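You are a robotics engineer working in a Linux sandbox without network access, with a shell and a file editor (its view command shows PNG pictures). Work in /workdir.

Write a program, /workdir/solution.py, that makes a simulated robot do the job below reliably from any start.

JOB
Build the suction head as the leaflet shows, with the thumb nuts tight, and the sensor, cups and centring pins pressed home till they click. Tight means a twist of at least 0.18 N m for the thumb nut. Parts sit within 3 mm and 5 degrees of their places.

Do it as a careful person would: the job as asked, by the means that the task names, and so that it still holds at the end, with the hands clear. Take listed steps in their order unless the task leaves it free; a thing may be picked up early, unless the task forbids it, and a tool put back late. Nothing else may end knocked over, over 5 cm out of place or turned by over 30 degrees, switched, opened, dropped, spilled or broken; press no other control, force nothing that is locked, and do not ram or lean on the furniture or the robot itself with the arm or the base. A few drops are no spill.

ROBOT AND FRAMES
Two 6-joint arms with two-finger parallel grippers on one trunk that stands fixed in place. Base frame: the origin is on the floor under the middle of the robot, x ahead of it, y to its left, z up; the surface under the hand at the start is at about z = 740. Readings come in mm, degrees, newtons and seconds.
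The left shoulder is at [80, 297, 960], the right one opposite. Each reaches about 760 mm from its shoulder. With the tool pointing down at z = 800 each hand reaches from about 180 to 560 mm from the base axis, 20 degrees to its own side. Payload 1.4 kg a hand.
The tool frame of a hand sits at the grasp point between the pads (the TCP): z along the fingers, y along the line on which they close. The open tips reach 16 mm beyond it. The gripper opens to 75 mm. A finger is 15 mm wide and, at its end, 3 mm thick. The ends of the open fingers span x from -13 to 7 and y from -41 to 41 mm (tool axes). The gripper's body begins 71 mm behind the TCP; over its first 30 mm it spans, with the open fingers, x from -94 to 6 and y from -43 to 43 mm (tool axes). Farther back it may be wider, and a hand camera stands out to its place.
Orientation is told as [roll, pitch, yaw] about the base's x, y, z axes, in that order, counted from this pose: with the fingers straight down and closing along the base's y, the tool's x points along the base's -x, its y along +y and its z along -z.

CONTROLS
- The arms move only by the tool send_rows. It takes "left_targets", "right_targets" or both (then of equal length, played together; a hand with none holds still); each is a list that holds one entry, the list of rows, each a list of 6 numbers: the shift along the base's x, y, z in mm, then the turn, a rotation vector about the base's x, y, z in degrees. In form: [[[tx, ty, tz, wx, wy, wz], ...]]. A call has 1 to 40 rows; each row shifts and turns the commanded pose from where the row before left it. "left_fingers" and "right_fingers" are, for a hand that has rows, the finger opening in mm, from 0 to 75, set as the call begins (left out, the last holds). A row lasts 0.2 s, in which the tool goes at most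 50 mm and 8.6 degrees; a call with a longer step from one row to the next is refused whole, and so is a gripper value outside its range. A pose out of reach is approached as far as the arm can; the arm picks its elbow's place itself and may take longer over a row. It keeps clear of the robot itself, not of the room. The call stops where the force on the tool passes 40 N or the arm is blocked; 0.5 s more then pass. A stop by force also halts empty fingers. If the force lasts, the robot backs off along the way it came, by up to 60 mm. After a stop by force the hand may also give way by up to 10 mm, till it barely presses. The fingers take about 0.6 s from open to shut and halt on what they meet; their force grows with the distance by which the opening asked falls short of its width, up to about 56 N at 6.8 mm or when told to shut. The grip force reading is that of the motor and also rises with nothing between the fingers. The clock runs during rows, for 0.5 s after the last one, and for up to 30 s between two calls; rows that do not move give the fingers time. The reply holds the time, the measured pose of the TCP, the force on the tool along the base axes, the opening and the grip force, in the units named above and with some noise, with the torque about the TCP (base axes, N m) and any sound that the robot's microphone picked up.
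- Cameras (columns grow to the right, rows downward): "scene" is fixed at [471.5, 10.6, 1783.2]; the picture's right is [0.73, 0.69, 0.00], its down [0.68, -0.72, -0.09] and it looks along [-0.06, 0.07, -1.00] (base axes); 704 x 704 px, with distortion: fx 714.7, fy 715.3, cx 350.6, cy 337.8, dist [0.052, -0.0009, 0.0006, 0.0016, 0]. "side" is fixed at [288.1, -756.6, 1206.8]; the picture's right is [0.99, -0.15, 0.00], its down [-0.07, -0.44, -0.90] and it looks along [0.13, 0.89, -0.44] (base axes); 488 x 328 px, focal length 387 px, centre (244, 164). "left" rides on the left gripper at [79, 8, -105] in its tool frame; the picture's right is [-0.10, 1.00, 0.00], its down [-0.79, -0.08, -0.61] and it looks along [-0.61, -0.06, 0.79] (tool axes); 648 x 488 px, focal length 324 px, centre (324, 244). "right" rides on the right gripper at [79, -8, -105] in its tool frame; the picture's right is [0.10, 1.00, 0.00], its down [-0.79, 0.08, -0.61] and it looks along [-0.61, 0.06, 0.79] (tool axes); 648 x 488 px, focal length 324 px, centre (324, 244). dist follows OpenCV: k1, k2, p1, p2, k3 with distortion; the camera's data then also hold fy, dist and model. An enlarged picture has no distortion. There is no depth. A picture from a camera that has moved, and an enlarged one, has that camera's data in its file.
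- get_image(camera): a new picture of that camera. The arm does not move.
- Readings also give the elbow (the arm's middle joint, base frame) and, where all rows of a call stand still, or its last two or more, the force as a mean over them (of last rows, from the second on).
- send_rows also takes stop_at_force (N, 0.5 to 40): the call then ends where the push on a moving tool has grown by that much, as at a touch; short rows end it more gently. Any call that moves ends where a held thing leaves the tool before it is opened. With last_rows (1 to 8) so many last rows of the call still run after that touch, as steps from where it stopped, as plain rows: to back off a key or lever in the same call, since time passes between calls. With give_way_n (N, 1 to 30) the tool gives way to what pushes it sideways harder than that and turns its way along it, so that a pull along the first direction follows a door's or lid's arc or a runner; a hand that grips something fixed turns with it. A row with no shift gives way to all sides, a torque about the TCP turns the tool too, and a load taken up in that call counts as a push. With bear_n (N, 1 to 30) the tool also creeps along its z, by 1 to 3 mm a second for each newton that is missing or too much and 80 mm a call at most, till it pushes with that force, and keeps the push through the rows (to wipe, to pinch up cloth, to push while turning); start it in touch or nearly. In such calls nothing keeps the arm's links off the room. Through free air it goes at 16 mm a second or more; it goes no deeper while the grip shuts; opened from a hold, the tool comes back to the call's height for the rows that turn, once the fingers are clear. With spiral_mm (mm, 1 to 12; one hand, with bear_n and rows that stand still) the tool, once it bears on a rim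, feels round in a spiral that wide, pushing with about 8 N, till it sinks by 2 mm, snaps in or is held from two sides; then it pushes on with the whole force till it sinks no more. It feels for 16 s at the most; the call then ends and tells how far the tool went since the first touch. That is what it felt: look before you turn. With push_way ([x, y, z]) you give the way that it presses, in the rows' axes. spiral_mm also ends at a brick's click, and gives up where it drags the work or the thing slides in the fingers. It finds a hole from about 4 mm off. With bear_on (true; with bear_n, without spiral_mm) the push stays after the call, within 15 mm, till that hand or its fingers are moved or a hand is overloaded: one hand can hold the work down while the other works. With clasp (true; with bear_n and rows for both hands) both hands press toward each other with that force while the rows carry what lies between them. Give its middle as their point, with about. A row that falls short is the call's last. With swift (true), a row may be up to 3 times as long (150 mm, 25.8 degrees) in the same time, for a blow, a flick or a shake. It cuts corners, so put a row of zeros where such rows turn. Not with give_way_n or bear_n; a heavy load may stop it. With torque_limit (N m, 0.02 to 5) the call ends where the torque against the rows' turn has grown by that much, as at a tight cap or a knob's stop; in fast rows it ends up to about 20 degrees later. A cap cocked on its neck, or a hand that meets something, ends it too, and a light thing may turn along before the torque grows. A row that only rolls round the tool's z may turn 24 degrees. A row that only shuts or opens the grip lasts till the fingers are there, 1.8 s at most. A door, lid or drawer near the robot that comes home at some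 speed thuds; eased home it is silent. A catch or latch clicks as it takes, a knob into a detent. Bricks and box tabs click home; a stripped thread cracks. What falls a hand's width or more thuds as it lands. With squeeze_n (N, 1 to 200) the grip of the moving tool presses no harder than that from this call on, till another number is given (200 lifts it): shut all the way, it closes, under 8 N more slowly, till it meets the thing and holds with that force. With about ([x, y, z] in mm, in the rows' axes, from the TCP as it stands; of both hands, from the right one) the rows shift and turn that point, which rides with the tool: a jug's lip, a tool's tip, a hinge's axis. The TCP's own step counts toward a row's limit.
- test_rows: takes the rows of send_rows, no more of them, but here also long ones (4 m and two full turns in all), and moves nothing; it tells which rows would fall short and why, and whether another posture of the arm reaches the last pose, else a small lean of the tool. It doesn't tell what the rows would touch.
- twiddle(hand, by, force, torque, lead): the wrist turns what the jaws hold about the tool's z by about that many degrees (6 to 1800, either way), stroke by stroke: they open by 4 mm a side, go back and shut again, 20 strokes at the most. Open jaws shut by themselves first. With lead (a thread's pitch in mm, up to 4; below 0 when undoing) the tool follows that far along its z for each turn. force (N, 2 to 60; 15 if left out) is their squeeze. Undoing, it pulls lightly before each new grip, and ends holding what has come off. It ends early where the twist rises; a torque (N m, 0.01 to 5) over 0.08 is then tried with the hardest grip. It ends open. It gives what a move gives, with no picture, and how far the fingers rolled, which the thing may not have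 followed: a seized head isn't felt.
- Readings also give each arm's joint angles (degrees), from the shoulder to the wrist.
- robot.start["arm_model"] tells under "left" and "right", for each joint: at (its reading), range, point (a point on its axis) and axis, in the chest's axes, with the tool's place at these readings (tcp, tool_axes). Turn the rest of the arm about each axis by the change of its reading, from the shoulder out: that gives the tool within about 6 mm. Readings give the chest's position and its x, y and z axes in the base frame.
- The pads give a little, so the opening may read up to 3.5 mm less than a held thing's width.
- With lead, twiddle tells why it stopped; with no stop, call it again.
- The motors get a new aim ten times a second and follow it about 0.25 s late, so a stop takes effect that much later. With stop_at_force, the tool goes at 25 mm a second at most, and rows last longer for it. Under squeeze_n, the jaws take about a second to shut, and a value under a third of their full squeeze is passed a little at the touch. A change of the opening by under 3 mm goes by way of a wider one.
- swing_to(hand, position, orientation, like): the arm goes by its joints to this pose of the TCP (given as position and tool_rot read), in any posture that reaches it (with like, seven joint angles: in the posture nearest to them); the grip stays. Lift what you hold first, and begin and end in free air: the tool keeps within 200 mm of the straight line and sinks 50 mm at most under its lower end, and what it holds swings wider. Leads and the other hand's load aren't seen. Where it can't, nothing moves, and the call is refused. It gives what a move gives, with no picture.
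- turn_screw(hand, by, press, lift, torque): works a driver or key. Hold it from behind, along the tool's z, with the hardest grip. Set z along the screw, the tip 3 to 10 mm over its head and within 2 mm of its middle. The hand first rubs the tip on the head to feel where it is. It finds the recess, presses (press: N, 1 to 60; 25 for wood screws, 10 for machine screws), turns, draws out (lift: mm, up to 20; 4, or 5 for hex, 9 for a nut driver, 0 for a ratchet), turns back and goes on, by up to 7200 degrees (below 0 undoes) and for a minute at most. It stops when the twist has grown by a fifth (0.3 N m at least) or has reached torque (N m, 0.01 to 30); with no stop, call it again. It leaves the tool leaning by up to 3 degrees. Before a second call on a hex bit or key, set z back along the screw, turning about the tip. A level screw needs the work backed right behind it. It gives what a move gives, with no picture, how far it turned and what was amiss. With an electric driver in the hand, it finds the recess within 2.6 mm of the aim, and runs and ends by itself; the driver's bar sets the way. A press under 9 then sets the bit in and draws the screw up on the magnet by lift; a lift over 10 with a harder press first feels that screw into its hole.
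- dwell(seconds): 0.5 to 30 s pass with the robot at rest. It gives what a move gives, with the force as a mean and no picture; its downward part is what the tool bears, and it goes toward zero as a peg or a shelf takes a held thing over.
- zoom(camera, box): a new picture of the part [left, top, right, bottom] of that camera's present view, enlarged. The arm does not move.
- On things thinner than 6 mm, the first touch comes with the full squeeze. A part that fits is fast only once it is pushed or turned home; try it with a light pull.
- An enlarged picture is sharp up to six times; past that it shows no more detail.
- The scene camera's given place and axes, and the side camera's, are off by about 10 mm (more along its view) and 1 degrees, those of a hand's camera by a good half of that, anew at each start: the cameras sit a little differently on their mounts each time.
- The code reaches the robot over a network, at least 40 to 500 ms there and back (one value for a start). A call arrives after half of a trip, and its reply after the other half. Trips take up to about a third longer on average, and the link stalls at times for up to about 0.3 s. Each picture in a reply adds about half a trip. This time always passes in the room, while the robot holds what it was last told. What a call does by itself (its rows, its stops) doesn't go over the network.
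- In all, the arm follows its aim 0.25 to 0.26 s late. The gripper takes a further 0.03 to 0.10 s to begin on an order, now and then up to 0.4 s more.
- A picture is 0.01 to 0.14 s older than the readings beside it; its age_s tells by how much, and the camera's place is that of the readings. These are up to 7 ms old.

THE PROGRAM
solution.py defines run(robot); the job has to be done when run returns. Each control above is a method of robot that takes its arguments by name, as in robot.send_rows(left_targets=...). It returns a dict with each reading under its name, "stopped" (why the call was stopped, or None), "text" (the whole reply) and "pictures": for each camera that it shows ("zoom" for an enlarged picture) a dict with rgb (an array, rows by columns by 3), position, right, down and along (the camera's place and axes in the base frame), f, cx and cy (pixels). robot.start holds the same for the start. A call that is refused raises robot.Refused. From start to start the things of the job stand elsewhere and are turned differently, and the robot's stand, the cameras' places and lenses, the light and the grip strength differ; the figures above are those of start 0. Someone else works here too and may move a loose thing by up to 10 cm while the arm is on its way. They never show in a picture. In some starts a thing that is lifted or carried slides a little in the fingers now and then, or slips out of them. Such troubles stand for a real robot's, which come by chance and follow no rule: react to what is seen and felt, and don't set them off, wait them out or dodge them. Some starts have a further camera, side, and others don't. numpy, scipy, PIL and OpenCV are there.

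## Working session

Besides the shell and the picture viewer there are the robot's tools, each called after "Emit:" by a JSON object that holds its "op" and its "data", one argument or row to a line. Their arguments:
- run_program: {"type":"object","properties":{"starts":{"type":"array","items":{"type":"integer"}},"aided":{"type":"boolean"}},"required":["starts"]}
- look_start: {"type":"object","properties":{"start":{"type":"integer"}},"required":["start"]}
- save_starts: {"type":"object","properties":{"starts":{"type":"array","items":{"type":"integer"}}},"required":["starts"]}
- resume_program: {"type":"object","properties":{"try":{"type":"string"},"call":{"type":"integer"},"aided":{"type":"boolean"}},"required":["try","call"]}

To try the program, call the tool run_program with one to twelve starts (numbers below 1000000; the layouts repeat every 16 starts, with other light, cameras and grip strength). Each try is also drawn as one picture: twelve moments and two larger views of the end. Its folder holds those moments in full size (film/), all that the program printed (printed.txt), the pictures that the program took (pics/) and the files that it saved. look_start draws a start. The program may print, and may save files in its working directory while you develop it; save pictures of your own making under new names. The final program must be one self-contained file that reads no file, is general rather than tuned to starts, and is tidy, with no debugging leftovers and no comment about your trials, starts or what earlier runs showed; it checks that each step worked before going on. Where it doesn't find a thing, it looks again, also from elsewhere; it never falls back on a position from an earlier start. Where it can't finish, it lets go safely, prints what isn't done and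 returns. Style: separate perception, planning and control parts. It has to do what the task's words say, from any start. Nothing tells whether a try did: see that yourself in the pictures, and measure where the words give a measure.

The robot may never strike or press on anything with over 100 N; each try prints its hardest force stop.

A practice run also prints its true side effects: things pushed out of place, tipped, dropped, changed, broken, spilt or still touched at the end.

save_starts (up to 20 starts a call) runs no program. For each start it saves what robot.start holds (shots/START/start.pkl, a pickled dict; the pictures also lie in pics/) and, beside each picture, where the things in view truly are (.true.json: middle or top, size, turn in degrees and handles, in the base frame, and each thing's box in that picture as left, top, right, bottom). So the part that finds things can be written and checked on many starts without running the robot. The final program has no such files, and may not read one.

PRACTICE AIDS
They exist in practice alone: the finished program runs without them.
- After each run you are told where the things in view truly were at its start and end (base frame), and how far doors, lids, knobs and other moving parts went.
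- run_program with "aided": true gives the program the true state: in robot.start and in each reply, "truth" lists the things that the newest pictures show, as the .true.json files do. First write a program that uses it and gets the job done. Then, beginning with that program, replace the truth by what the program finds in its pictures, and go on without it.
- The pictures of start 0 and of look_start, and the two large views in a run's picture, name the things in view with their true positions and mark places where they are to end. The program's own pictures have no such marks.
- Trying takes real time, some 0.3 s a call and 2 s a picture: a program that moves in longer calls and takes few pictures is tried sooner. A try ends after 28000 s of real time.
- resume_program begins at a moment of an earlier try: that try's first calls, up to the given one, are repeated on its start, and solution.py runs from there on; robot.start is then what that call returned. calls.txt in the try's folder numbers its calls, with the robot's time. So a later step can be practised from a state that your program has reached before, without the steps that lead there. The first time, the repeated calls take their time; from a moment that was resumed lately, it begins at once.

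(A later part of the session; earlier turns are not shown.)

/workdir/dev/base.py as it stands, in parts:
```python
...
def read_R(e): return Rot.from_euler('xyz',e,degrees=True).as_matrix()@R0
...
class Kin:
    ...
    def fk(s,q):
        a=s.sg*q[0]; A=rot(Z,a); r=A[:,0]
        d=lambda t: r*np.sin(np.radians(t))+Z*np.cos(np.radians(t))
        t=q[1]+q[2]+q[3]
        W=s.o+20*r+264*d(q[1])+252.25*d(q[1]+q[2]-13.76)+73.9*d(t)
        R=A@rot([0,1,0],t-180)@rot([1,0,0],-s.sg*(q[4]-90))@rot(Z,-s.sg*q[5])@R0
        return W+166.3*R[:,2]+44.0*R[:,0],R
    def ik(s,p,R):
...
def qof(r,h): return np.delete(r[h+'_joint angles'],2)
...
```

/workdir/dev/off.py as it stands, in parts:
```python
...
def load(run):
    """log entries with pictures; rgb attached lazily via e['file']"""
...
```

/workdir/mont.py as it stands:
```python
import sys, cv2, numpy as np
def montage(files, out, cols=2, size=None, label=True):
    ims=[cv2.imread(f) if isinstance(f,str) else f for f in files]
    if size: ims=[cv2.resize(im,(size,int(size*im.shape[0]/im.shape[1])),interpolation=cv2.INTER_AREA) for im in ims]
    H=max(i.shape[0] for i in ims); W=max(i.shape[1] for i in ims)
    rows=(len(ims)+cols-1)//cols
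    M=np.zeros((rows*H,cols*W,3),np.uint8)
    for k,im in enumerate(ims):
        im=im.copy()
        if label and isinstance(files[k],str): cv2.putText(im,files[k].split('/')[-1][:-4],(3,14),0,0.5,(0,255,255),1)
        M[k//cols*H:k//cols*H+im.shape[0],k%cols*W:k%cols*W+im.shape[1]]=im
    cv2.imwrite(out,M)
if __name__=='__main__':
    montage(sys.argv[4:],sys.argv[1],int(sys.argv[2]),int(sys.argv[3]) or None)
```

Emit:
{"op": "run_program", "data": {
  "starts": [0,3]
}}

```text
start 0: the program ran to its end; ended at 71 s after 56 calls; force stops 0; side effects: none; picture: runs/006_start0/film.png
truly, at the start (base frame, mm): suction head frame middle [410.0, 54.0, 785.0], turned 75.0 degrees; vacuum block middle [566.0, -177.0, 766.0], turned 88.0 degrees; spacer sleeve middle [525.0, 411.0, 762.0], turned -169.0 degrees; spacer sleeve middle [258.0, 249.0, 762.0], turned 111.0 degrees; spacer sleeve middle [475.0, 250.0, 762.0], turned 10.0 degrees; spacer sleeve middle [242.0, 287.0, 762.0], turned -161.0 degrees; cup rail middle [252.0, 70.0, 756.0], turned -82.0 degrees; cup rail middle [561.0, 93.0, 756.0], turned 86.0 degrees; tray sensor middle [495.0, -210.0, 793.0], turned 90.0 degrees; thumb nut middle [416.0, 445.0, 748.0], turned -91.0 degrees; thumb nut middle [350.0, 358.0, 760.0], turned 170.0 degrees; thumb nut middle [220.0, 336.0, 748.0], turned -50.0 degrees; thumb nut middle [466.0, 411.0, 748.0], turned -88.0 degrees; suction cup middle [421.0, -256.0, 754.0], turned -15.0 degrees; suction cup middle [315.0, -251.0, 754.0], turned 164.0 degrees; suction cup middle [259.0, -98.0, 754.0], turned 109.0 degrees
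truly, at the end (base frame, mm): suction head frame middle [410.0, 54.0, 785.0], turned 75.0 degrees; vacuum block middle [566.0, -177.0, 766.0], turned 88.0 degrees; spacer sleeve middle [525.0, 411.0, 762.0], turned -169.0 degrees; spacer sleeve middle [258.0, 249.0, 762.0], turned 111.0 degrees; spacer sleeve middle [475.0, 250.0, 762.0], turned 10.0 degrees; spacer sleeve middle [242.0, 287.0, 762.0], turned -161.0 degrees; cup rail middle [252.0, 70.0, 756.0], turned -82.0 degrees; cup rail middle [561.0, 93.0, 756.0], turned 86.0 degrees; tray sensor middle [495.0, -210.0, 793.0], turned 90.0 degrees; thumb nut middle [416.0, 445.0, 748.0], turned -91.0 degrees; thumb nut middle [350.0, 358.0, 760.0], turned 170.0 degrees; thumb nut middle [220.0, 336.0, 748.0], turned -50.0 degrees; thumb nut middle [466.0, 411.0, 748.0], turned -88.0 degrees; suction cup middle [421.0, -256.0, 754.0], turned -15.0 degrees; suction cup middle [315.0, -251.0, 754.0], turned 164.0 degrees; suction cup middle [259.0, -98.0, 754.0], turned 109.0 degrees

start 3: the program ran to its end; ended at 81 s after 56 calls; force stops 0; side effects: none; picture: runs/006_start3/film.png
truly, at the start (base frame, mm): suction head frame middle [428.0, -78.0, 785.0], turned -91.0 degrees; vacuum block middle [541.0, -245.0, 769.0], turned 57.0 degrees; spacer sleeve middle [635.0, 104.0, 762.0], turned 62.0 degrees; spacer sleeve middle [618.0, -6.0, 762.0], turned -176.0 degrees; spacer sleeve middle [498.0, 259.0, 762.0], turned -155.0 degrees; spacer sleeve middle [650.0, 168.0, 762.0], turned -134.0 degrees; cup rail middle [307.0, -109.0, 756.0], turned -97.0 degrees; cup rail middle [580.0, -75.0, 756.0], turned -90.0 degrees; tray sensor middle [545.0, -360.0, 793.0],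 turned 90.0 degrees; thumb nut middle [294.0, 84.0, 748.0], turned 1.0 degrees; thumb nut middle [567.0, 97.0, 760.0], turned -146.0 degrees; thumb nut middle [426.0, 227.0, 748.0], turned 91.0 degrees; thumb nut middle [586.0, 264.0, 748.0], turned -98.0 degrees; suction cup middle [284.0, -265.0, 754.0], turned 32.0 degrees; suction cup middle [556.0, -413.0, 754.0], turned 74.0 degrees; suction cup middle [501.0, -411.0, 754.0], turned 89.0 degrees
truly, at the end (base frame, mm): suction head frame middle [428.0, -78.0, 785.0], turned -91.0 degrees; vacuum block middle [541.0, -245.0, 769.0], turned 57.0 degrees; spacer sleeve middle [635.0, 104.0, 762.0], turned 62.0 degrees; spacer sleeve middle [618.0, -6.0, 762.0], turned -176.0 degrees; spacer sleeve middle [498.0, 259.0, 762.0], turned -155.0 degrees; spacer sleeve middle [650.0, 168.0, 762.0], turned -134.0 degrees; cup rail middle [307.0, -109.0, 756.0], turned -97.0 degrees; cup rail middle [580.0, -75.0, 756.0], turned -90.0 degrees; tray sensor middle [545.0, -360.0, 793.0], turned 90.0 degrees; thumb nut middle [294.0, 84.0, 748.0], turned 1.0 degrees; thumb nut middle [567.0, 97.0, 760.0], turned -146.0 degrees; thumb nut middle [426.0, 227.0, 748.0], turned 91.0 degrees; thumb nut middle [586.0, 264.0, 748.0], turned -98.0 degrees; suction cup middle [284.0, -265.0, 754.0], turned 32.0 degrees; suction cup middle [556.0, -413.0, 754.0], turned 74.0 degrees; suction cup middle [501.0, -411.0, 754.0], turned 89.0 degrees
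```

```bash
cd /workdir/dev && python3 - <<'EOF'
from off import *
import base
np.set_printoptions(suppress=True,linewidth=170,precision=2)
k=base.Kin('right')
Ls=[load(r)[0] for r in ('006_start0','006_start3')]
q0=k.ik(*Ls[0][2]['cmd']['right'])
for i in list(range(2,35,1))+list(range(35,49,1))+list(range(49,56)):
    o=''
    for L in Ls:
        e=L[i]; r=e['r']; qc=k.ik(*e['cmd']['right']); q=k.ik(np.array(r['right_position']),base.read_R(r['right_tool_rot']))
        o+='  '+' '.join('%5.2f'%x for x in (qc-q)*[1,1,1,-1,1,1])+' |'
    print('%2d %5.1f'%(i,(qc-q0)[0]),e['name'][0],o)
EOF
```

```text
 2   0.0 s   -0.01  0.69 -0.94 -0.65 -0.12 -0.31 |   0.01  0.63 -0.65 -0.31 -0.12 -0.08 |
 3   0.3 s    0.17  0.94 -0.74 -0.48  0.08 -0.03 |   0.36  0.63 -0.25 -0.01  0.19  0.16 |
 4   0.6 s    0.32  0.56 -0.43 -0.15  0.32  0.22 |   0.37  1.03 -0.17 -0.03  0.28  0.27 |
 5   0.9 s    0.36  0.85 -0.17 -0.19  0.40  0.36 |   0.30  0.70  0.16  0.21  0.31  0.30 |
 6   1.2 s    0.16  1.12 -0.48 -0.50  0.30  0.36 |   0.35  0.77  0.29  0.21  0.42  0.55 |
 7   1.5 s    0.13  0.80 -0.29 -0.20  0.25  0.53 |   0.37  0.85  0.07  0.09  0.54  0.67 |
 8   1.8 s    0.19  1.12 -0.09 -0.17  0.54  0.59 |   0.25  0.90  0.06  0.17  0.38  0.34 |
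 9   2.1 s    0.29  0.75  0.22  0.11  0.50  0.29 |   0.30  0.89  0.06 -0.02  0.49  0.50 |
10   2.4 s    0.38  0.97 -0.05 -0.11  0.51  0.48 |   0.24  1.09 -0.50 -0.35  0.52  0.54 |
11   2.1 s    0.03  0.64 -0.39 -0.27  0.23  0.13 |   0.07  0.42 -0.57 -0.27  0.17 -0.03 |
12   1.8 s   -0.19  0.33 -0.30 -0.21  0.03 -0.09 |  -0.12  0.04 -0.37 -0.15 -0.13 -0.32 |
13   1.5 s   -0.26  0.01 -0.12  0.05 -0.26 -0.36 |  -0.31 -0.27 -0.48 -0.40 -0.14 -0.51 |
14   1.2 s   -0.24 -0.38 -0.24 -0.09 -0.26 -0.44 |  -0.34 -0.48 -0.35 -0.09 -0.24 -0.64 |
15   0.9 s   -0.17 -0.51 -0.46 -0.29 -0.19 -0.07 |  -0.46 -0.96 -0.17  0.07 -0.34 -0.46 |
16   0.6 s   -0.39 -0.87 -0.65 -0.33 -0.58 -0.39 |  -0.42 -0.74 -0.69 -0.34 -0.38 -0.62 |
17   0.3 s   -0.27 -1.15 -0.46 -0.26 -0.39 -0.47 |  -0.37 -0.77 -0.69 -0.41 -0.41 -0.67 |
18   0.0 s   -0.17 -1.08 -0.00  0.04 -0.24 -0.17 |  -0.39 -0.71 -0.94 -0.62 -0.44 -0.39 |
19  -0.3 s   -0.25 -0.95 -0.21 -0.15 -0.46 -0.45 |  -0.35 -0.64 -1.03 -0.66 -0.46 -0.45 |
20  -0.6 s   -0.20 -1.01 -0.34 -0.26 -0.27 -0.50 |  -0.29 -0.83 -0.48 -0.22 -0.47 -0.59 |
21  -0.9 s   -0.38 -1.11 -0.53 -0.36 -0.58 -0.48 |  -0.08 -0.64 -0.69 -0.26 -0.19 -0.28 |
22  -1.2 s   -0.25 -1.35  0.08  0.20 -0.39 -0.45 |  -0.14 -0.79 -0.30 -0.03 -0.20 -0.44 |
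23  -1.5 s   -0.39 -1.05 -0.08 -0.16 -0.62 -0.29 |  -0.33 -1.13  0.08  0.21 -0.51 -0.63 |
24  -1.8 s   -0.20 -1.13 -0.30 -0.27 -0.42 -0.30 |  -0.42 -1.16 -0.19 -0.09 -0.51 -0.32 |
25  -2.1 s   -0.38 -1.39  0.33  0.30 -0.72 -0.48 |  -0.35 -1.13 -0.33 -0.09 -0.42 -0.45 |
26  -2.4 s   -0.13 -0.86  0.06 -0.04 -0.33 -0.43 |  -0.41 -1.61  0.54  0.49 -0.42 -0.71 |
27  -2.1 s    0.09 -0.55  0.31  0.23 -0.03 -0.11 |  -0.12 -1.14  0.66  0.47 -0.13 -0.42 |
28  -1.8 s    0.20 -0.34  0.48  0.31 -0.04  0.00 |   0.00 -0.66  0.49  0.38  0.17 -0.10 |
29  -1.5 s    0.21  0.13 -0.07 -0.29  0.36  0.21 |   0.16 -0.31 -0.24 -0.20  0.17  0.16 |
30  -1.2 s    0.23  0.44 -0.05 -0.15  0.36  0.43 |   0.02  0.12 -0.18 -0.10  0.26  0.22 |
31  -0.9 s    0.08  0.42  0.12  0.11  0.26  0.48 |   0.07  0.20  0.01 -0.04  0.36  0.37 |
32  -0.6 s    0.21  0.87 -0.10 -0.17  0.55  0.61 |   0.19  0.62  0.18  0.15  0.55  0.09 |
33  -0.3 s    0.25  1.05  0.03 -0.06  0.54  0.35 |   0.22  0.39  0.39  0.34  0.57  0.32 |
34   0.0 s    0.15  0.96 -0.01  0.03  0.36  0.45 |   0.22  0.62  0.63  0.33  0.46  0.32 |
35   2.0 s    0.23  1.34 -0.74 -0.16  0.30  0.33 |   0.24  0.98  0.37  0.39  0.28  0.54 |
36   2.0 d    0.16  1.09 -0.57 -0.03  0.32  0.26 |   0.21  0.87  0.51  0.53  0.29  0.51 |
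37  -2.0 s   -0.29 -0.91 -0.89 -0.64 -0.42 -0.49 |  -0.44 -1.67  0.10 -0.01 -0.41 -0.64 |
38  -2.0 d   -0.26 -0.96 -0.63 -0.53 -0.42 -0.46 |  -0.44 -1.25  0.07 -0.03 -0.32 -0.64 |
39   2.0 s    0.18  1.29  0.03  0.12  0.66  0.47 |  -0.08  0.71  0.48  0.24  0.39 -0.08 |
40   2.0 d    0.20  1.12  0.01  0.04  0.67  0.49 |  -0.13  0.77  0.19  0.12  0.40 -0.13 |
41   0.0 s   -0.33 -0.84 -1.00 -0.43 -0.21 -0.43 |  -0.47 -1.32 -0.19  0.10 -0.10 -0.47 |
42   0.0 d   -0.34 -0.88 -0.67 -0.33 -0.23 -0.44 |  -0.46 -1.23 -0.30 -0.02 -0.21 -0.46 |
43  -1.0 s   -0.26 -0.39 -1.42 -0.73 -0.40 -0.66 |  -0.47 -1.47  0.27  0.07 -0.29 -0.67 |
44  -1.0 d   -0.28 -0.47 -1.26 -0.66 -0.50 -0.68 |  -0.45 -1.38  0.15 -0.06 -0.29 -0.65 |
45   1.0 s    0.21  1.05 -0.47 -0.50  0.49  0.31 |   0.13  0.67  0.64  0.15  0.39 -0.07 |
46   1.0 d    0.14  0.96 -0.51 -0.53  0.60  0.34 |   0.10  0.70  0.34 -0.02  0.39  0.00 |
47   0.0 s   -0.44 -0.02 -0.70 -0.41 -0.18 -0.24 |  -0.59 -0.36 -0.41 -0.35 -0.27 -0.69 |
48   0.0 d   -0.41 -0.16 -0.49 -0.24 -0.18 -0.31 |  -0.55 -0.36 -0.41 -0.35 -0.27 -0.75 |
49   2.0 s    0.08  0.46  0.30  0.21  0.31  0.28 |   0.05  0.74  0.33  0.23  0.19  0.34 |
50  -2.0 s   -0.34 -1.03 -0.26 -0.13 -0.52 -0.54 |  -0.34 -0.70 -0.60 -0.45 -0.13 -0.54 |
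51   2.0 s    0.15  0.64  0.51  0.48  0.40  0.35 |   0.18  0.33  0.45  0.42  0.43  0.38 |
52   0.0 s   -0.33 -1.07 -0.78 -0.41 -0.61 -0.63 |  -0.43 -0.99  0.12 -0.04 -0.35 -0.53 |
53  -1.0 s   -0.13 -0.99 -0.44 -0.26 -0.29 -0.33 |  -0.33 -0.52 -0.45 -0.50 -0.32 -0.53 |
54   1.0 s    0.26  0.54  0.51  0.48  0.53  0.26 |   0.20  0.73  0.29  0.34  0.62  0.50 |
55   0.0 s   -0.36 -0.42 -0.47 -0.25 -0.46 -0.66 |  -0.13 -0.39 -0.37 -0.16 -0.06 -0.43 |
```

```bash
cd /workdir/dev && python3 - <<'EOF'
from off import *
import base
np.set_printoptions(suppress=True,linewidth=170,precision=2)
k=base.Kin('right')
L=load('006_start0')[0]
q0=k.ik(*L[2]['cmd']['right']); print(q0)
for i in list(range(2,35,1))+list(range(35,43)):
    e=L[i]; r=e['r']; qc=k.ik(*e['cmd']['right']); q=base.qof(r,'right')
    p,R=k.fk(q)
    print('%2d %5.1f'%(i,(qc-q0)[0]),e['name'][0],' '.join('%5.1f'%x for x in (q-q0)*[1,1,1,-1,1,1]),'|',(np.array(r['right_position'])-e['cmd']['right'][0]).round(1),(p-r['right_position']).round(1),r['right_wrist_force'],r['left_position'])
EOF
```

```text
[28.07 46.81 59.33 73.86 90.    3.07]
 2   0.0 s   0.0  -0.7   0.9   0.6   0.2   0.3 | [-0.5 -0.3  0.9] [ 0.  -0.1  0.5] [-6.6, -3.5, -2.1] [199.1, 446.5, 941.7]
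 3   0.3 s   0.1  -0.6   1.0   0.8   0.2   0.3 | [ 0.4 -0.9  3.5] [0.1 0.1 0.1] [-3.7, -2.5, -0.3] [199.1, 446.5, 941.7]
 4   0.6 s   0.3   0.1   1.0   0.8   0.3   0.4 | [ 0.3 -1.6  2.2] [ 0.   0.4 -0.1] [-3.9, -2.2, -0.6] [199.1, 446.6, 941.7]
 5   0.9 s   0.5   0.1   1.1   1.1   0.5   0.5 | [ 1.8 -0.9  5.2] [-0.1 -0.2 -0.2] [-0.8, -0.8, 1.9] [199.1, 446.6, 941.7]
 6   1.2 s   1.0   0.1   1.6   1.7   0.9   0.8 | [1.6 0.3 5.7] [0.3 0.  0.4] [3.9, 2.0, 2.0] [199.1, 446.6, 941.7]
 7   1.5 s   1.4   0.7   1.8   1.7   1.3   0.9 | [ 0.9 -0.2  4.4] [-0.2  0.2  0.2] [-1.7, -1.8, 0.8] [199.1, 446.6, 941.7]
 8   1.8 s   1.6   0.7   1.8   2.0   1.2   1.2 | [1.9 0.7 7.4] [0.2 0.5 0.3] [0.2, -0.6, 2.0] [199.1, 446.7, 941.7]
 9   2.1 s   1.8   1.4   1.9   2.0   1.6   1.8 | [1.9 0.1 6.1] [-0.2  0.1 -0.2] [1.1, 1.0, 0.5] [199.1, 446.7, 941.7]
10   2.4 s   2.0   1.4   2.5   2.6   1.9   1.9 | [ 2.4 -0.5  6.5] [0.1 0.1 0.2] [0.7, 0.0, 1.8] [199.1, 446.7, 941.7]
11   2.1 s   2.0   1.5   2.4   2.3   1.9   1.9 | [0.1 0.5 2.9] [ 0.2 -0.4  0.3] [-4.4, -3.0, 0.0] [199.1, 446.7, 941.7]
12   1.8 s   2.0   1.5   2.1   2.0   1.8   1.9 | [-0.7  1.3  1.1] [-0.2  0.2 -0. ] [2.2, 1.3, -0.3] [199.1, 446.8, 941.7]
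13   1.5 s   1.8   1.5   1.6   1.4   1.8   1.9 | [-1.3  0.9 -0.3] [-0.4  0.3  0.3] [-4.3, -2.2, -1.4] [199.1, 446.8, 941.7]
14   1.2 s   1.4   1.5   1.5   1.3   1.5   1.7 | [-1.7  0.6 -3.5] [-0.1 -0.2  0.5] [-4.0, -1.4, -2.0] [199.1, 446.8, 941.7]
15   0.9 s   1.0   1.5   1.2   1.1   1.1   1.0 | [-1.8 -0.1 -5.4] [ 0.3 -0.1  0.2] [2.2, 2.3, -1.0] [199.1, 446.8, 941.7]
16   0.6 s   1.0   1.5   1.2   0.9   1.1   1.0 | [-3.1 -0.  -8.7] [-0.2  0.4  0.2] [-2.1, -1.1, -2.2] [199.1, 446.8, 941.8]
17   0.3 s   0.5   1.5   0.8   0.6   0.7   0.7 | [-2.8 -0.2 -9.9] [ 0.1 -0.4 -0.3] [-0.8, -0.8, -1.3] [199.1, 446.8, 941.8]
18   0.0 s   0.1   1.1  -0.0  -0.0   0.2   0.2 | [-1.7 -0.1 -7.5] [ 0.2 -0.1  0. ] [6.2, 3.9, -0.4] [199.1, 446.8, 941.9]
19  -0.3 s   0.0   0.6  -0.0  -0.1   0.2   0.1 | [-1.7  0.1 -7.5] [-0.3  0.3  0.2] [-1.3, 0.0, -1.5] [199.1, 446.8, 941.9]
20  -0.6 s  -0.4   0.3  -0.2  -0.3  -0.3  -0.1 | [-1.9  0.2 -8.5] [-0.1  0.1  0.7] [3.9, 3.5, -0.6] [199.1, 446.8, 941.9]
21  -0.9 s  -0.5   0.2  -0.3  -0.5  -0.3  -0.5 | [ -2.5   0.3 -10. ] [-0.3  0.2  0. ] [-1.9, -0.8, -1.3] [199.1, 446.9, 941.9]
22  -1.2 s  -1.0   0.1  -1.2  -1.3  -0.8  -0.7 | [-2.2  0.1 -9.1] [ 0.1 -0.1  0.2] [-6.2, -3.1, -3.8] [199.2, 446.9, 941.9]
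23  -1.5 s  -1.2  -0.5  -1.3  -1.3  -0.9  -1.2 | [-1.3  0.8 -7.8] [-0.1 -0.5  0.1] [6.5, 3.5, 0.1] [199.1, 446.9, 941.9]
24  -1.8 s  -1.6  -0.7  -1.5  -1.5  -1.4  -1.6 | [-1.3 -0.1 -9.3] [0.  0.2 0.4] [-5.1, -2.5, -3.9] [199.1, 446.9, 941.9]
25  -2.1 s  -1.8  -0.8  -2.3  -2.3  -1.4  -1.7 | [-1.5  0.4 -8.4] [ 0.1 -0.3  0.3] [-0.5, 0.7, -2.8] [199.1, 446.9, 941.9]
26  -2.4 s  -2.3  -1.5  -2.4  -2.3  -2.1  -2.0 | [-0.4  0.2 -5.9] [-0.1  0.  -0.3] [-0.4, -0.5, -0.5] [199.2, 446.9, 941.9]
27  -2.1 s  -2.2  -1.5  -2.4  -2.3  -2.0  -2.0 | [ 0.2 -0.7 -2.5] [-0.  -0.1 -0.2] [1.8, 1.4, 0.3] [199.2, 447.0, 941.9]
28  -1.8 s  -2.0  -1.5  -2.2  -2.0  -1.8  -1.9 | [ 1.1 -1.3 -0.4] [-0.1  0.3  0.1] [-0.9, 0.1, -0.3] [199.2, 447.0, 941.9]
29  -1.5 s  -1.7  -1.6  -1.5  -1.2  -1.8  -1.7 | [ 1.2 -0.2  0.5] [0.2 0.3 0.3] [3.0, 1.6, 1.3] [199.2, 447.0, 941.9]
30  -1.2 s  -1.5  -1.6  -1.1  -1.0  -1.5  -1.6 | [ 1.2 -0.5  2.8] [ 0.1 -0.4 -0.3] [6.2, 2.8, 2.1] [199.1, 447.0, 941.9]
31  -0.9 s  -1.0  -1.4  -0.9  -0.9  -1.2  -1.4 | [0.5 0.  3.5] [-0.1  0.2  0.3] [-0.4, -0.2, -0.7] [199.1, 447.0, 941.9]
32  -0.6 s  -0.8  -1.4  -0.6  -0.4  -1.2  -1.2 | [1.2 0.2 5.6] [0.2 0.6 0.1] [3.4, 1.1, 1.6] [199.2, 447.1, 941.9]
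33  -0.3 s  -0.6  -1.4  -0.2  -0.1  -0.8  -0.7 | [1.6 0.2 7.5] [ 0.2 -0.2 -0. ] [-0.1, 0.2, 2.3] [199.2, 447.1, 941.9]
34   0.0 s  -0.2  -1.0   0.1   0.1  -0.4  -0.5 | [1.  0.1 6.7] [0.2 0.  0.1] [-1.9, -1.3, 0.6] [199.2, 447.1, 941.9]
35   2.0 s   1.7   0.7   2.6   2.1   1.7   1.6 | [-0.1 -1.3  6.5] [ 0.4 -0.1  0.5] [-7.3, -3.9, -0.9] [199.1, 447.1, 941.9]
36   2.0 d   1.8   0.9   2.7   2.1   1.7   1.7 | [-0.5 -0.8  5.5] [-0.2 -0.3 -0.2] [-2.4, -1.3, 0.3] [199.2, 447.1, 941.9]
37  -2.0 s  -1.7  -1.0  -1.2  -1.4  -1.6  -1.6 | [ -2.2   0.3 -10.2] [-0.1  0.3 -0.1] [-2.1, -0.3, -3.4] [199.2, 447.1, 941.9]
38  -2.0 d  -1.8  -1.0  -1.4  -1.5  -1.6  -1.5 | [-1.6  0.4 -9.5] [-0.  -0.2  0.1] [0.1, -0.1, -2.8] [199.2, 447.1, 941.9]
39   2.0 s   1.8   0.7   2.0   2.0   1.4   1.5 | [1.2 1.  9.1] [0.4 0.1 0.1] [0.9, -0.3, 1.5] [199.2, 447.1, 941.9]
40   2.0 d   1.8   0.9   2.1   2.0   1.4   1.5 | [1.3 0.9 7.8] [-0.3 -0.2 -0.3] [0.6, -0.2, 0.6] [199.2, 447.2, 941.9]
41   0.0 s   0.3   0.9   0.9   0.4   0.2   0.4 | [-4.3  0.1 -9.8] [0.2 0.1 0.2] [-5.0, -1.9, -2.3] [199.3, 447.1, 941.9]
42   0.0 d   0.3   0.9   0.7   0.4   0.2   0.4 | [-3.4  0.6 -8.8] [ 0.1  0.1 -0.1] [-1.3, 0.3, -2.2] [199.2, 447.2, 941.9]
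```

```bash
cd /workdir; ls; ls src dev runs; wc -l src/* dev/*.py
```

```text
dev
mont.py
pics
runs
shots
solution.py
src
start0
v
dev:
base.py
bundle.py
calib.pkl
common.py
e1.py
e2.py
e3.py
m_arm.py
m_finger.py
m_frame.py
off.py

runs:
002_start0
003_start0
004_start0
004_start14
004_start15
005_start0
006_start0
006_start3

src:
a_head.py
b_geom.py
d_fit.py
   14 src/a_head.py
  210 src/b_geom.py
  184 src/d_fit.py
   67 dev/base.py
   44 dev/bundle.py
   32 dev/common.py
   44 dev/e1.py
   24 dev/e2.py
   16 dev/e3.py
   26 dev/m_arm.py
   38 dev/m_finger.py
   22 dev/m_frame.py
   26 dev/off.py
  747 total
```

```bash
cd /workdir; cat src/a_head.py src/b_geom.py src/d_fit.py
```

```text
"""Builds the suction head of the leaflet with two arms.

The parts of this file, in order: geometry, the shapes of the things, perception, the model of
the arms, planning, control, and the job itself. Lengths are in mm and angles in degrees.
Poses are 4 x 4 matrices.
"""
import itertools
import math

import cv2
import numpy as np
from scipy.spatial import ConvexHull
from scipy.spatial.transform import Rotation

# ======================================================================================
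# Geometry
# ======================================================================================

X, Y, Z = np.eye(3)


def unit(v):
    v = np.asarray(v, float)
    return v / max(np.linalg.norm(v), 1e-12)


def turn(vector):
    """Rotation matrix of a rotation vector in degrees."""
    return cv2.Rodrigues(np.radians(np.asarray(vector, float)))[0]


def turn_vector(R):
    return Rotation.from_matrix(R[:3, :3]).as_rotvec(degrees=True)


def turn_between(a, b):
    """The least rotation that takes direction a to direction b."""
    axis = np.cross(a, b)
    if np.linalg.norm(axis) < 1e-9:
        axis = np.cross(a, X if abs(unit(a)[0]) < 0.9 else Y)
    return turn(unit(axis) * angle(a, b))


def angle(a, b):
    return math.degrees(math.acos(np.clip(unit(a) @ unit(b), -1, 1)))


def heading(v):
    return math.degrees(math.atan2(v[1], v[0]))


def wrap(degrees, period=360.0):
    return (degrees + period / 2) % period - period / 2


def pose(p=(0, 0, 0), R=None):
    T = np.eye(4)
    T[:3, 3] = p
    if R is not None:
        T[:3, :3] = R[:3, :3]
    return T


def inverse(T):
    return pose(-T[:3, :3].T @ T[:3, 3], T[:3, :3].T)


def apply(T, points):
    return np.asarray(points, float) @ T[:3, :3].T + T[:3, 3]


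def shifted(T, by):
    return pose(T[:3, 3] + by, T)


def nudged(T, step, about=None):
    """T after a shift step[:3] and a turn step[3:] about a point (its own origin if none)."""
    about = T[:3, 3] if about is None else about
    R = turn(step[3:])
    return pose(R @ (T[:3, 3] - about) + about + step[:3], R @ T[:3, :3])


def step_between(A, B, about=None):
    """The step for which nudged(A, step, about) is B."""
    about = A[:3, 3] if about is None else about
    D = B @ inverse(A)
    return np.r_[apply(D, about) - about, turn_vector(D)]


def cross_matrix(v):
    return np.array([[0, -v[2], v[1]], [v[2], 0, -v[0]], [-v[1], v[0], 0]])


def lever(offset):
    """Maps a step about one point to the same step about a point that much farther on."""
    J = np.eye(6)
    J[:3, 3:] = -cross_matrix(offset) * math.pi / 180
    return J


class Lathe:
    """A body of revolution about z; the profile is a list of (radius, z) from the bottom up."""

    def __init__(self, profile, at=(0, 0, 0), rings=(), smooth=(), drawn=True):
        self.profile = np.array(profile, float)
        self.at = np.array(at, float)
        self.drawn = drawn
        self.rings = [p for k, p in enumerate(profile) if k not in smooth] + list(rings)
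        low, high = self.profile[:-1], self.profile[1:]
        walls = high[:, 1] > low[:, 1]
        self.r0, self.z0, self.z1 = low[walls, 0], low[walls, 1], high[walls, 1]
        self.slope = (high[walls, 0] - self.r0) / (self.z1 - self.z0)
        ring = np.array([[math.cos(a), math.sin(a), 0] for a in np.arange(12) * math.pi / 6])
        self.corners = np.vstack([ring * r + z * Z for r, z in self.profile]) + self.at

    def edges(self, eye, spacing):
        """Points on the rims and on the outline as seen from eye, with their tangents."""
        points, tangents = [], []
        for r, z in self.rings:
            a = np.linspace(0, 2 * math.pi, max(10, int(2 * math.pi * r / spacing)), endpoint=False)
            points.append(np.c_[r * np.cos(a), r * np.sin(a), np.full(len(a), z)])
            tangents.append(np.c_[-np.sin(a), np.cos(a), 0 * a])
        e = eye - self.at
        for r, z0, z1, slope in zip(self.r0, self.z0, self.z1, self.slope):
            cosine = (r + slope * (e[2] - z0)) / max(math.hypot(e[0], e[1]), 1e-6)
            count = int((z1 - z0) / spacing + 0.5)
            if abs(cosine) > 0.97 or not count:
                continue
            rise = (np.arange(count) + 0.5) / count * (z1 - z0)
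            for side in (-1, 1):
                a = math.atan2(e[1], e[0]) + side * math.acos(cosine)
                out = np.array([math.cos(a), math.sin(a), 0])
                points.append(np.outer(r + slope * rise, out) + np.outer(z0 + rise, Z))
                tangents.append(np.tile(unit(slope * out + Z), (count, 1)))
        return np.vstack(points) + self.at, np.vstack(tangents)

    def hides(self, eye, points, grow):
        """Which sight lines from eye to the points pass through the body, grown by so much."""
        e = eye - self.at
        d = points - eye
        dz = np.where(np.abs(d[:, 2]) < 1e-6, 1e-6, d[:, 2])[:, None]
        ta, tb = (self.z0 - grow - e[2]) / dz, (self.z1 + grow - e[2]) / dz
        t0, t1 = np.maximum(np.minimum(ta, tb), 0), np.minimum(np.maximum(ta, tb), 1)
        r, dr = self.r0 + grow + self.slope * (e[2] - self.z0), self.slope * dz
        a = (d[:, :2] ** 2).sum(1)[:, None] - dr ** 2
        b = (d[:, :2] @ e[:2])[:, None] - r * dr
        c = e[:2] @ e[:2] - r ** 2
        middle = np.clip(-b / np.where(a > 1e-9, a, 1e-9), t0, t1)
        least = np.minimum.reduce([(a * t + 2 * b) * t + c for t in (t0, t1, middle)])
        return ((t0 < t1) & (least < 0)).any(1)

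    def distance(self, points):
        """Distance of points from the body, roughly; below zero inside it."""
        p = points - self.at
        z = np.clip(p[:, 2:], self.z0, self.z1)
        out = np.hypot(p[:, :1], p[:, 1:2]) - self.r0 - self.slope * (z - self.z0)
        return np.where(out > 0, np.hypot(out, p[:, 2:] - z),
                        np.where(z == p[:, 2:], out, np.abs(p[:, 2:] - z))).min(1)


class Solid:
    """The convex hull of some corners."""

    def __init__(self, corners, lines=None, drawn=True):
        hull = ConvexHull(corners)
        self.corners = hull.points[hull.vertices]
        self.planes = np.unique(hull.equations.round(5), axis=0)
        self.drawn = drawn
        if lines is None:
            lines = [hull.points[np.delete(face, k)]
                     for i, face in enumerate(hull.simplices) for k, j in enumerate(hull.neighbors[i])
                     if i < j and hull.equations[i, :3] @ hull.equations[j, :3] < 0.9]
        self.lines = np.array(lines, float)

    def edges(self, eye, spacing):
        points, tangents = [], []
        for a, b in self.lines:
            count = max(1, int(np.linalg.norm(b - a) / spacing / 1.5))
            points.append(a + np.outer((np.arange(count) + 0.5) / count, b - a))
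            tangents.append(np.tile(unit(b - a), (count, 1)))
        return np.vstack(points), np.vstack(tangents)

    def hides(self, eye, points, grow):
        height = self.planes[:, :3] @ eye + self.planes[:, 3] - grow
        rate = (points - eye) @ self.planes[:, :3].T
        t = -height / np.where(np.abs(rate) < 1e-9, 1e-9, rate)
        enter = np.where(rate < 0, t, 0).max(1)
        leave = np.where(rate >= 0, t, 1).min(1)
        return np.maximum(enter, 0) < np.minimum(leave, 1)

    def distance(self, points):
        return (points @ self.planes[:, :3].T + self.planes[:, 3]).max(1)


def box(xs, ys, zs, **more):
    return Solid(list(itertools.product(xs, ys, zs)), **more)


class Shape:
    """A rigid body made of lathes and solids."""

    def __init__(self, *pieces):
        self.pieces = pieces
        self.corners = np.vstack([piece.corners for piece in pieces])
        self.middle = (self.corners.min(0) + self.corners.max(0)) / 2
        self.radius = np.linalg.norm(self.corners - self.middle, axis=1).max()

    def edges(self, eye, spacing):
        found = [piece.edges(eye, spacing) for piece in self.pieces if piece.drawn]
        return np.vstack([f[0] for f in found]), np.vstack([f[1] for f in found])

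    def hides(self, eye, points, grow=-0.15):
        hidden = np.zeros(len(points), bool)
        d = points - eye
        t = np.clip(d @ (self.middle - eye) / (d * d).sum(1), 0, 1)
        near = np.linalg.norm(eye + d * t[:, None] - self.middle, axis=1) < self.radius + 3
        if near.any():
            hidden[near] = np.any([piece.hides(eye, points[near], grow) for piece in self.pieces], 0)
        return hidden

    def distance(self, points):
        return np.min([piece.distance(points) for piece in self.pieces], 0)


# ======================================================================================
# Perception: pictures, and fitting shapes to their edges
# ======================================================================================

class View:
    """One picture with its lens. Things in it are told in the camera's own frame."""

    def __init__(self, picture):
        self.rgb = np.ascontiguousarray(picture["rgb"])
        self.f = float(picture["f"])
        self.centre = np.array([picture["cx"], picture["cy"]], float) - 0.5
        self.size = np.array(self.rgb.shape[1::-1])
        axes = np.c_[picture["right"], picture["down"], picture["along"]]
        self.told = pose(picture["position"], Rotation.from_matrix(axes).as_matrix())
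        self.tone = cv2.GaussianBlur(np.sqrt(self.rgb.astype(np.float32) + 6) * 16, (0, 0), 0.8)
        self._slopes = None

    def project(self, points):
        points = np.asarray(points, float)
        return self.f * points[..., :2] / np.maximum(points[..., 2:], 1e-3) + self.centre

    def ray(self, pixel):
        return np.r_[(np.asarray(pixel, float) - self.centre) / self.f, 1]

    def holds(self, pixels, border=3):
        return ((pixels >= border) & (pixels <= self.size - 1 - border)).all(-1)

    def sample(self, image, pixels):
        pixels = np.asarray(pixels, np.float32)
        grid = pixels.reshape(len(pixels), -1, 2)
        values = cv2.remap(image, grid, None, cv2.INTER_LINEAR, borderMode=cv2.BORDER_REPLICATE)
        return values.reshape(pixels.shape[:-1] + image.shape[2:])

    def slopes(self):
        """How clear an edge each pixel lies on, for eight directions of the edge's normal."""
        if self._slopes is None:
            soft = cv2.GaussianBlur(self.tone, (0, 0), 0.8)
            gx, gy = (cv2.Sobel(soft, cv2.CV_32F, k, 1 - k, scale=1 / 8) for k in (1, 0))
            xx, xy, yy = (gx * gx).sum(2), (gx * gy).sum(2), (gy * gy).sum(2)
            power = xx + yy + 1e-6
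            clear = power / (power + 16)
            self._slopes = np.empty((8,) + power.shape, np.uint8)
            for k in range(8):
                c, s = math.cos(k * math.pi / 8), math.sin(k * math.pi / 8)
                share = (c * c * xx + 2 * c * s * xy + s * s * yy) / power
                self._slopes[k] = 255 * clear * share ** 6
        return self._slopes


def visible_edges(view, shape, T, screens=(), spacing=5.0):
    """Edge points of a shape at T that the camera sees: places, pixels and normals in the picture.

    screens are (shape, pose) of the things that may stand in front of it.
    """
    eye = inverse(T)[:3, 3]
    step = spacing * max(np.linalg.norm(eye - shape.middle), 60) / view.f
    local, tangents = shape.edges(eye, step)
    points = apply(T, local)
    keep = (points[:, 2] > 25) & view.holds(view.project(points))
    local, tangents, points = local[keep], tangents[keep], points[keep]
    keep = ~shape.hides(eye, local)
    for other, at in screens:
        if keep.any():
            back = inverse(at)
            keep[keep] = ~other.hides(back[:3, 3], apply(back, points[keep]), 0.8)
    points, tangents = points[keep], tangents[keep] @ T[:3, :3].T
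    pixels = view.project(points)
    along = view.project(points + 0.01 * tangents) - pixels
    along /= np.linalg.norm(along, axis=1, keepdims=True) + 1e-12
    return points, pixels, np.c_[-along[:, 1], along[:, 0]]


def edge_candidates(view, pixels, normals, reach, count=4):
    """The clearest edges across each pixel: their offsets along the normal and their weights."""
    offsets = np.arange(-reach - 2, reach + 3)
    line = pixels[:, None] + offsets[:, None] * normals[:, None]
    along = np.c_[normals[:, 1], -normals[:, 0]][:, None]
    tones = sum(view.sample(view.tone, line + k * along) for k in (-1.5, 0, 1.5)) / 3
    slope = np.linalg.norm(tones[:, 2:] - tones[:, :-2], axis=2) / 2
    left, mid, right = slope[:, :-2], slope[:, 1:-1], slope[:, 2:]
    peaks = np.where((mid >= left) & (mid > right), mid, 0)
    best = np.argsort(-peaks, axis=1)[:, :count]
    left, mid, right, peak = (np.take_along_axis(a, best, 1) for a in (left, mid, right, peaks))
    where = best - reach + np.clip((left - right) / (2 * (left - 2 * mid + right) - 1e-9), -0.5, 0.5)
    return where, peak ** 2 / (peak ** 2 + 3.5 ** 2) * (peak > 1.2)


class Sighting:
    """What a fit found: the pose, how well the edges bear it out and how much they tell.

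    information is the inverse covariance of a step about the point `about`.
    """

    def __init__(self, T, about, information, support, count):
        self.T, self.about, self.information = T, about, information
        self.support, self.count = support, count


def fit(views, things, T, spread, screens=(), reach=8, about=None, rounds=3):
    """Fits the pose T of a group of things, each (shape, pose in the group), to the views' edges.

    All views are from one camera at one place. spread is the covariance of the step from T, about
    the point `about`, that is thought likely; reach is how many pixels off the edges may be.
    """
    if about is None:
        about = apply(T @ things[0][1], things[0][0].middle)
    start, prior = T, np.linalg.inv(spread)
    anchor = apply(inverse(T), about)
    finest = max(view.f for view in views)
    found = Sighting(T, about, np.zeros((6, 6)), 0.0, 0)
    for stage in range(rounds):
        now = reach * (3.0 / reach) ** (stage / max(rounds - 1, 1)) if reach > 3 else 3
        rows = []
        for view in views:
            span = max(3, int(now * view.f / finest + 0.5))
            for k, (shape, at) in enumerate(things):
                others = [(s, T @ a) for j, (s, a) in enumerate(things) if j != k]
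                points, pixels, normals = visible_edges(view, shape, T @ at, others + list(screens))
                if len(points):
                    where, weight = edge_candidates(view, pixels, normals, span)
                    where += ((pixels - view.centre) * normals).sum(1)[:, None]
                    rows.append((apply(inverse(T), points), normals, where, weight,
                                 np.full(len(points), view.f), np.full(len(points), span)))
        if not rows:
            return found
        local, normals, where, weight, f, span = (np.concatenate(a) for a in zip(*rows))
        for width in (0.55, 0.45, 0.36, 0.3, 0.25):
            p, centre = apply(T, local), apply(T, anchor)
            flat = (p[:, :2] * normals).sum(1) / p[:, 2]
            miss = where - (f * flat)[:, None]
            sigma = np.maximum(span * width, 0.9)[:, None]
            likely = weight * np.exp(-0.5 * (miss / sigma) ** 2)
            total = likely.sum(1)
            trust = total / (total + 0.15)
            miss = (likely * miss).sum(1) / (total + 1e-9)
            slope = np.c_[normals, -flat] * (f / p[:, 2])[:, None]
            J = np.c_[slope, np.cross(p - centre, slope) * math.pi / 180]
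            weighted = J * (trust / (2.0 * sigma[:, 0]) ** 2)[:, None]
            information = weighted.T @ J
            step = np.linalg.solve(information + prior,
                                   weighted.T @ miss - prior @ step_between(start, T, about))
            T = nudged(T, step, centre)
        found = Sighting(T, apply(T, anchor), information, float(likely.max(1).mean()), len(local))
    return found


def search(view, things, T, screens=(), reach=30, rolls=(0,), keep=3):
    """Slides and rolls the picture of a group of things over a view; gives the best poses."""
    parts = [visible_edges(view, shape, T @ at, screens, 7.0) for shape, at in things]
    points, pixels, normals = (np.concatenate(a) for a in zip(*parts))
    if len(points) < 8:
        return [T]
    every = max(1, len(points) // 300)
    pixels, normals = pixels[::every], normals[::every]
    stride = max(1, int(reach / 14))
    kernel = np.ones((2 * (stride // 2) + 3,) * 2, np.uint8)
    maps = np.array([cv2.blur(cv2.dilate(s, kernel), (3, 3)) for s in view.slopes()])
    shifts = np.arange(-(reach // stride), reach // stride + 1, dtype=int) * stride
    middle, peaks = pixels.mean(0), []
    for roll in rolls:
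        R = turn(roll * Z)[:2, :2]
        u, v = ((pixels - middle) @ R.T + middle).round().astype(int).T
        way = np.round(np.arctan2(*(normals @ R.T).T[::-1]) / (math.pi / 8)).astype(int) % 8
        rows = np.clip(v[:, None] + shifts, 0, view.size[1] - 1)[:, :, None]
        columns = np.clip(u[:, None] + shifts, 0, view.size[0] - 1)[:, None, :]
        score = maps[way[:, None, None], rows, columns].mean(0, dtype=np.float32)
        for i, j in zip(*np.nonzero(score == cv2.dilate(score, np.ones((5, 5), np.uint8)))):
            peaks.append((-score[i, j], roll, shifts[j], shifts[i]))
    poses = []
    for _, roll, du, dv in sorted(peaks)[:keep]:
        ray = unit(view.ray(middle))
        R = turn_between(ray, view.ray(middle + (du, dv))) @ turn(ray * roll)
        poses.append(pose(R=R) @ T)
    return poses


def spread_of(shift, tilt, axes=np.eye(3)):
    """Covariance of a step whose parts along the given axes have these standard deviations."""
    S = np.zeros((6, 6))
    S[:3, :3] = axes[:3, :3] @ np.diag((np.ones(3) * shift) ** 2) @ axes[:3, :3].T
    S[3:, 3:] = axes[:3, :3] @ np.diag((np.ones(3) * tilt) ** 2) @ axes[:3, :3].T
    return S
```

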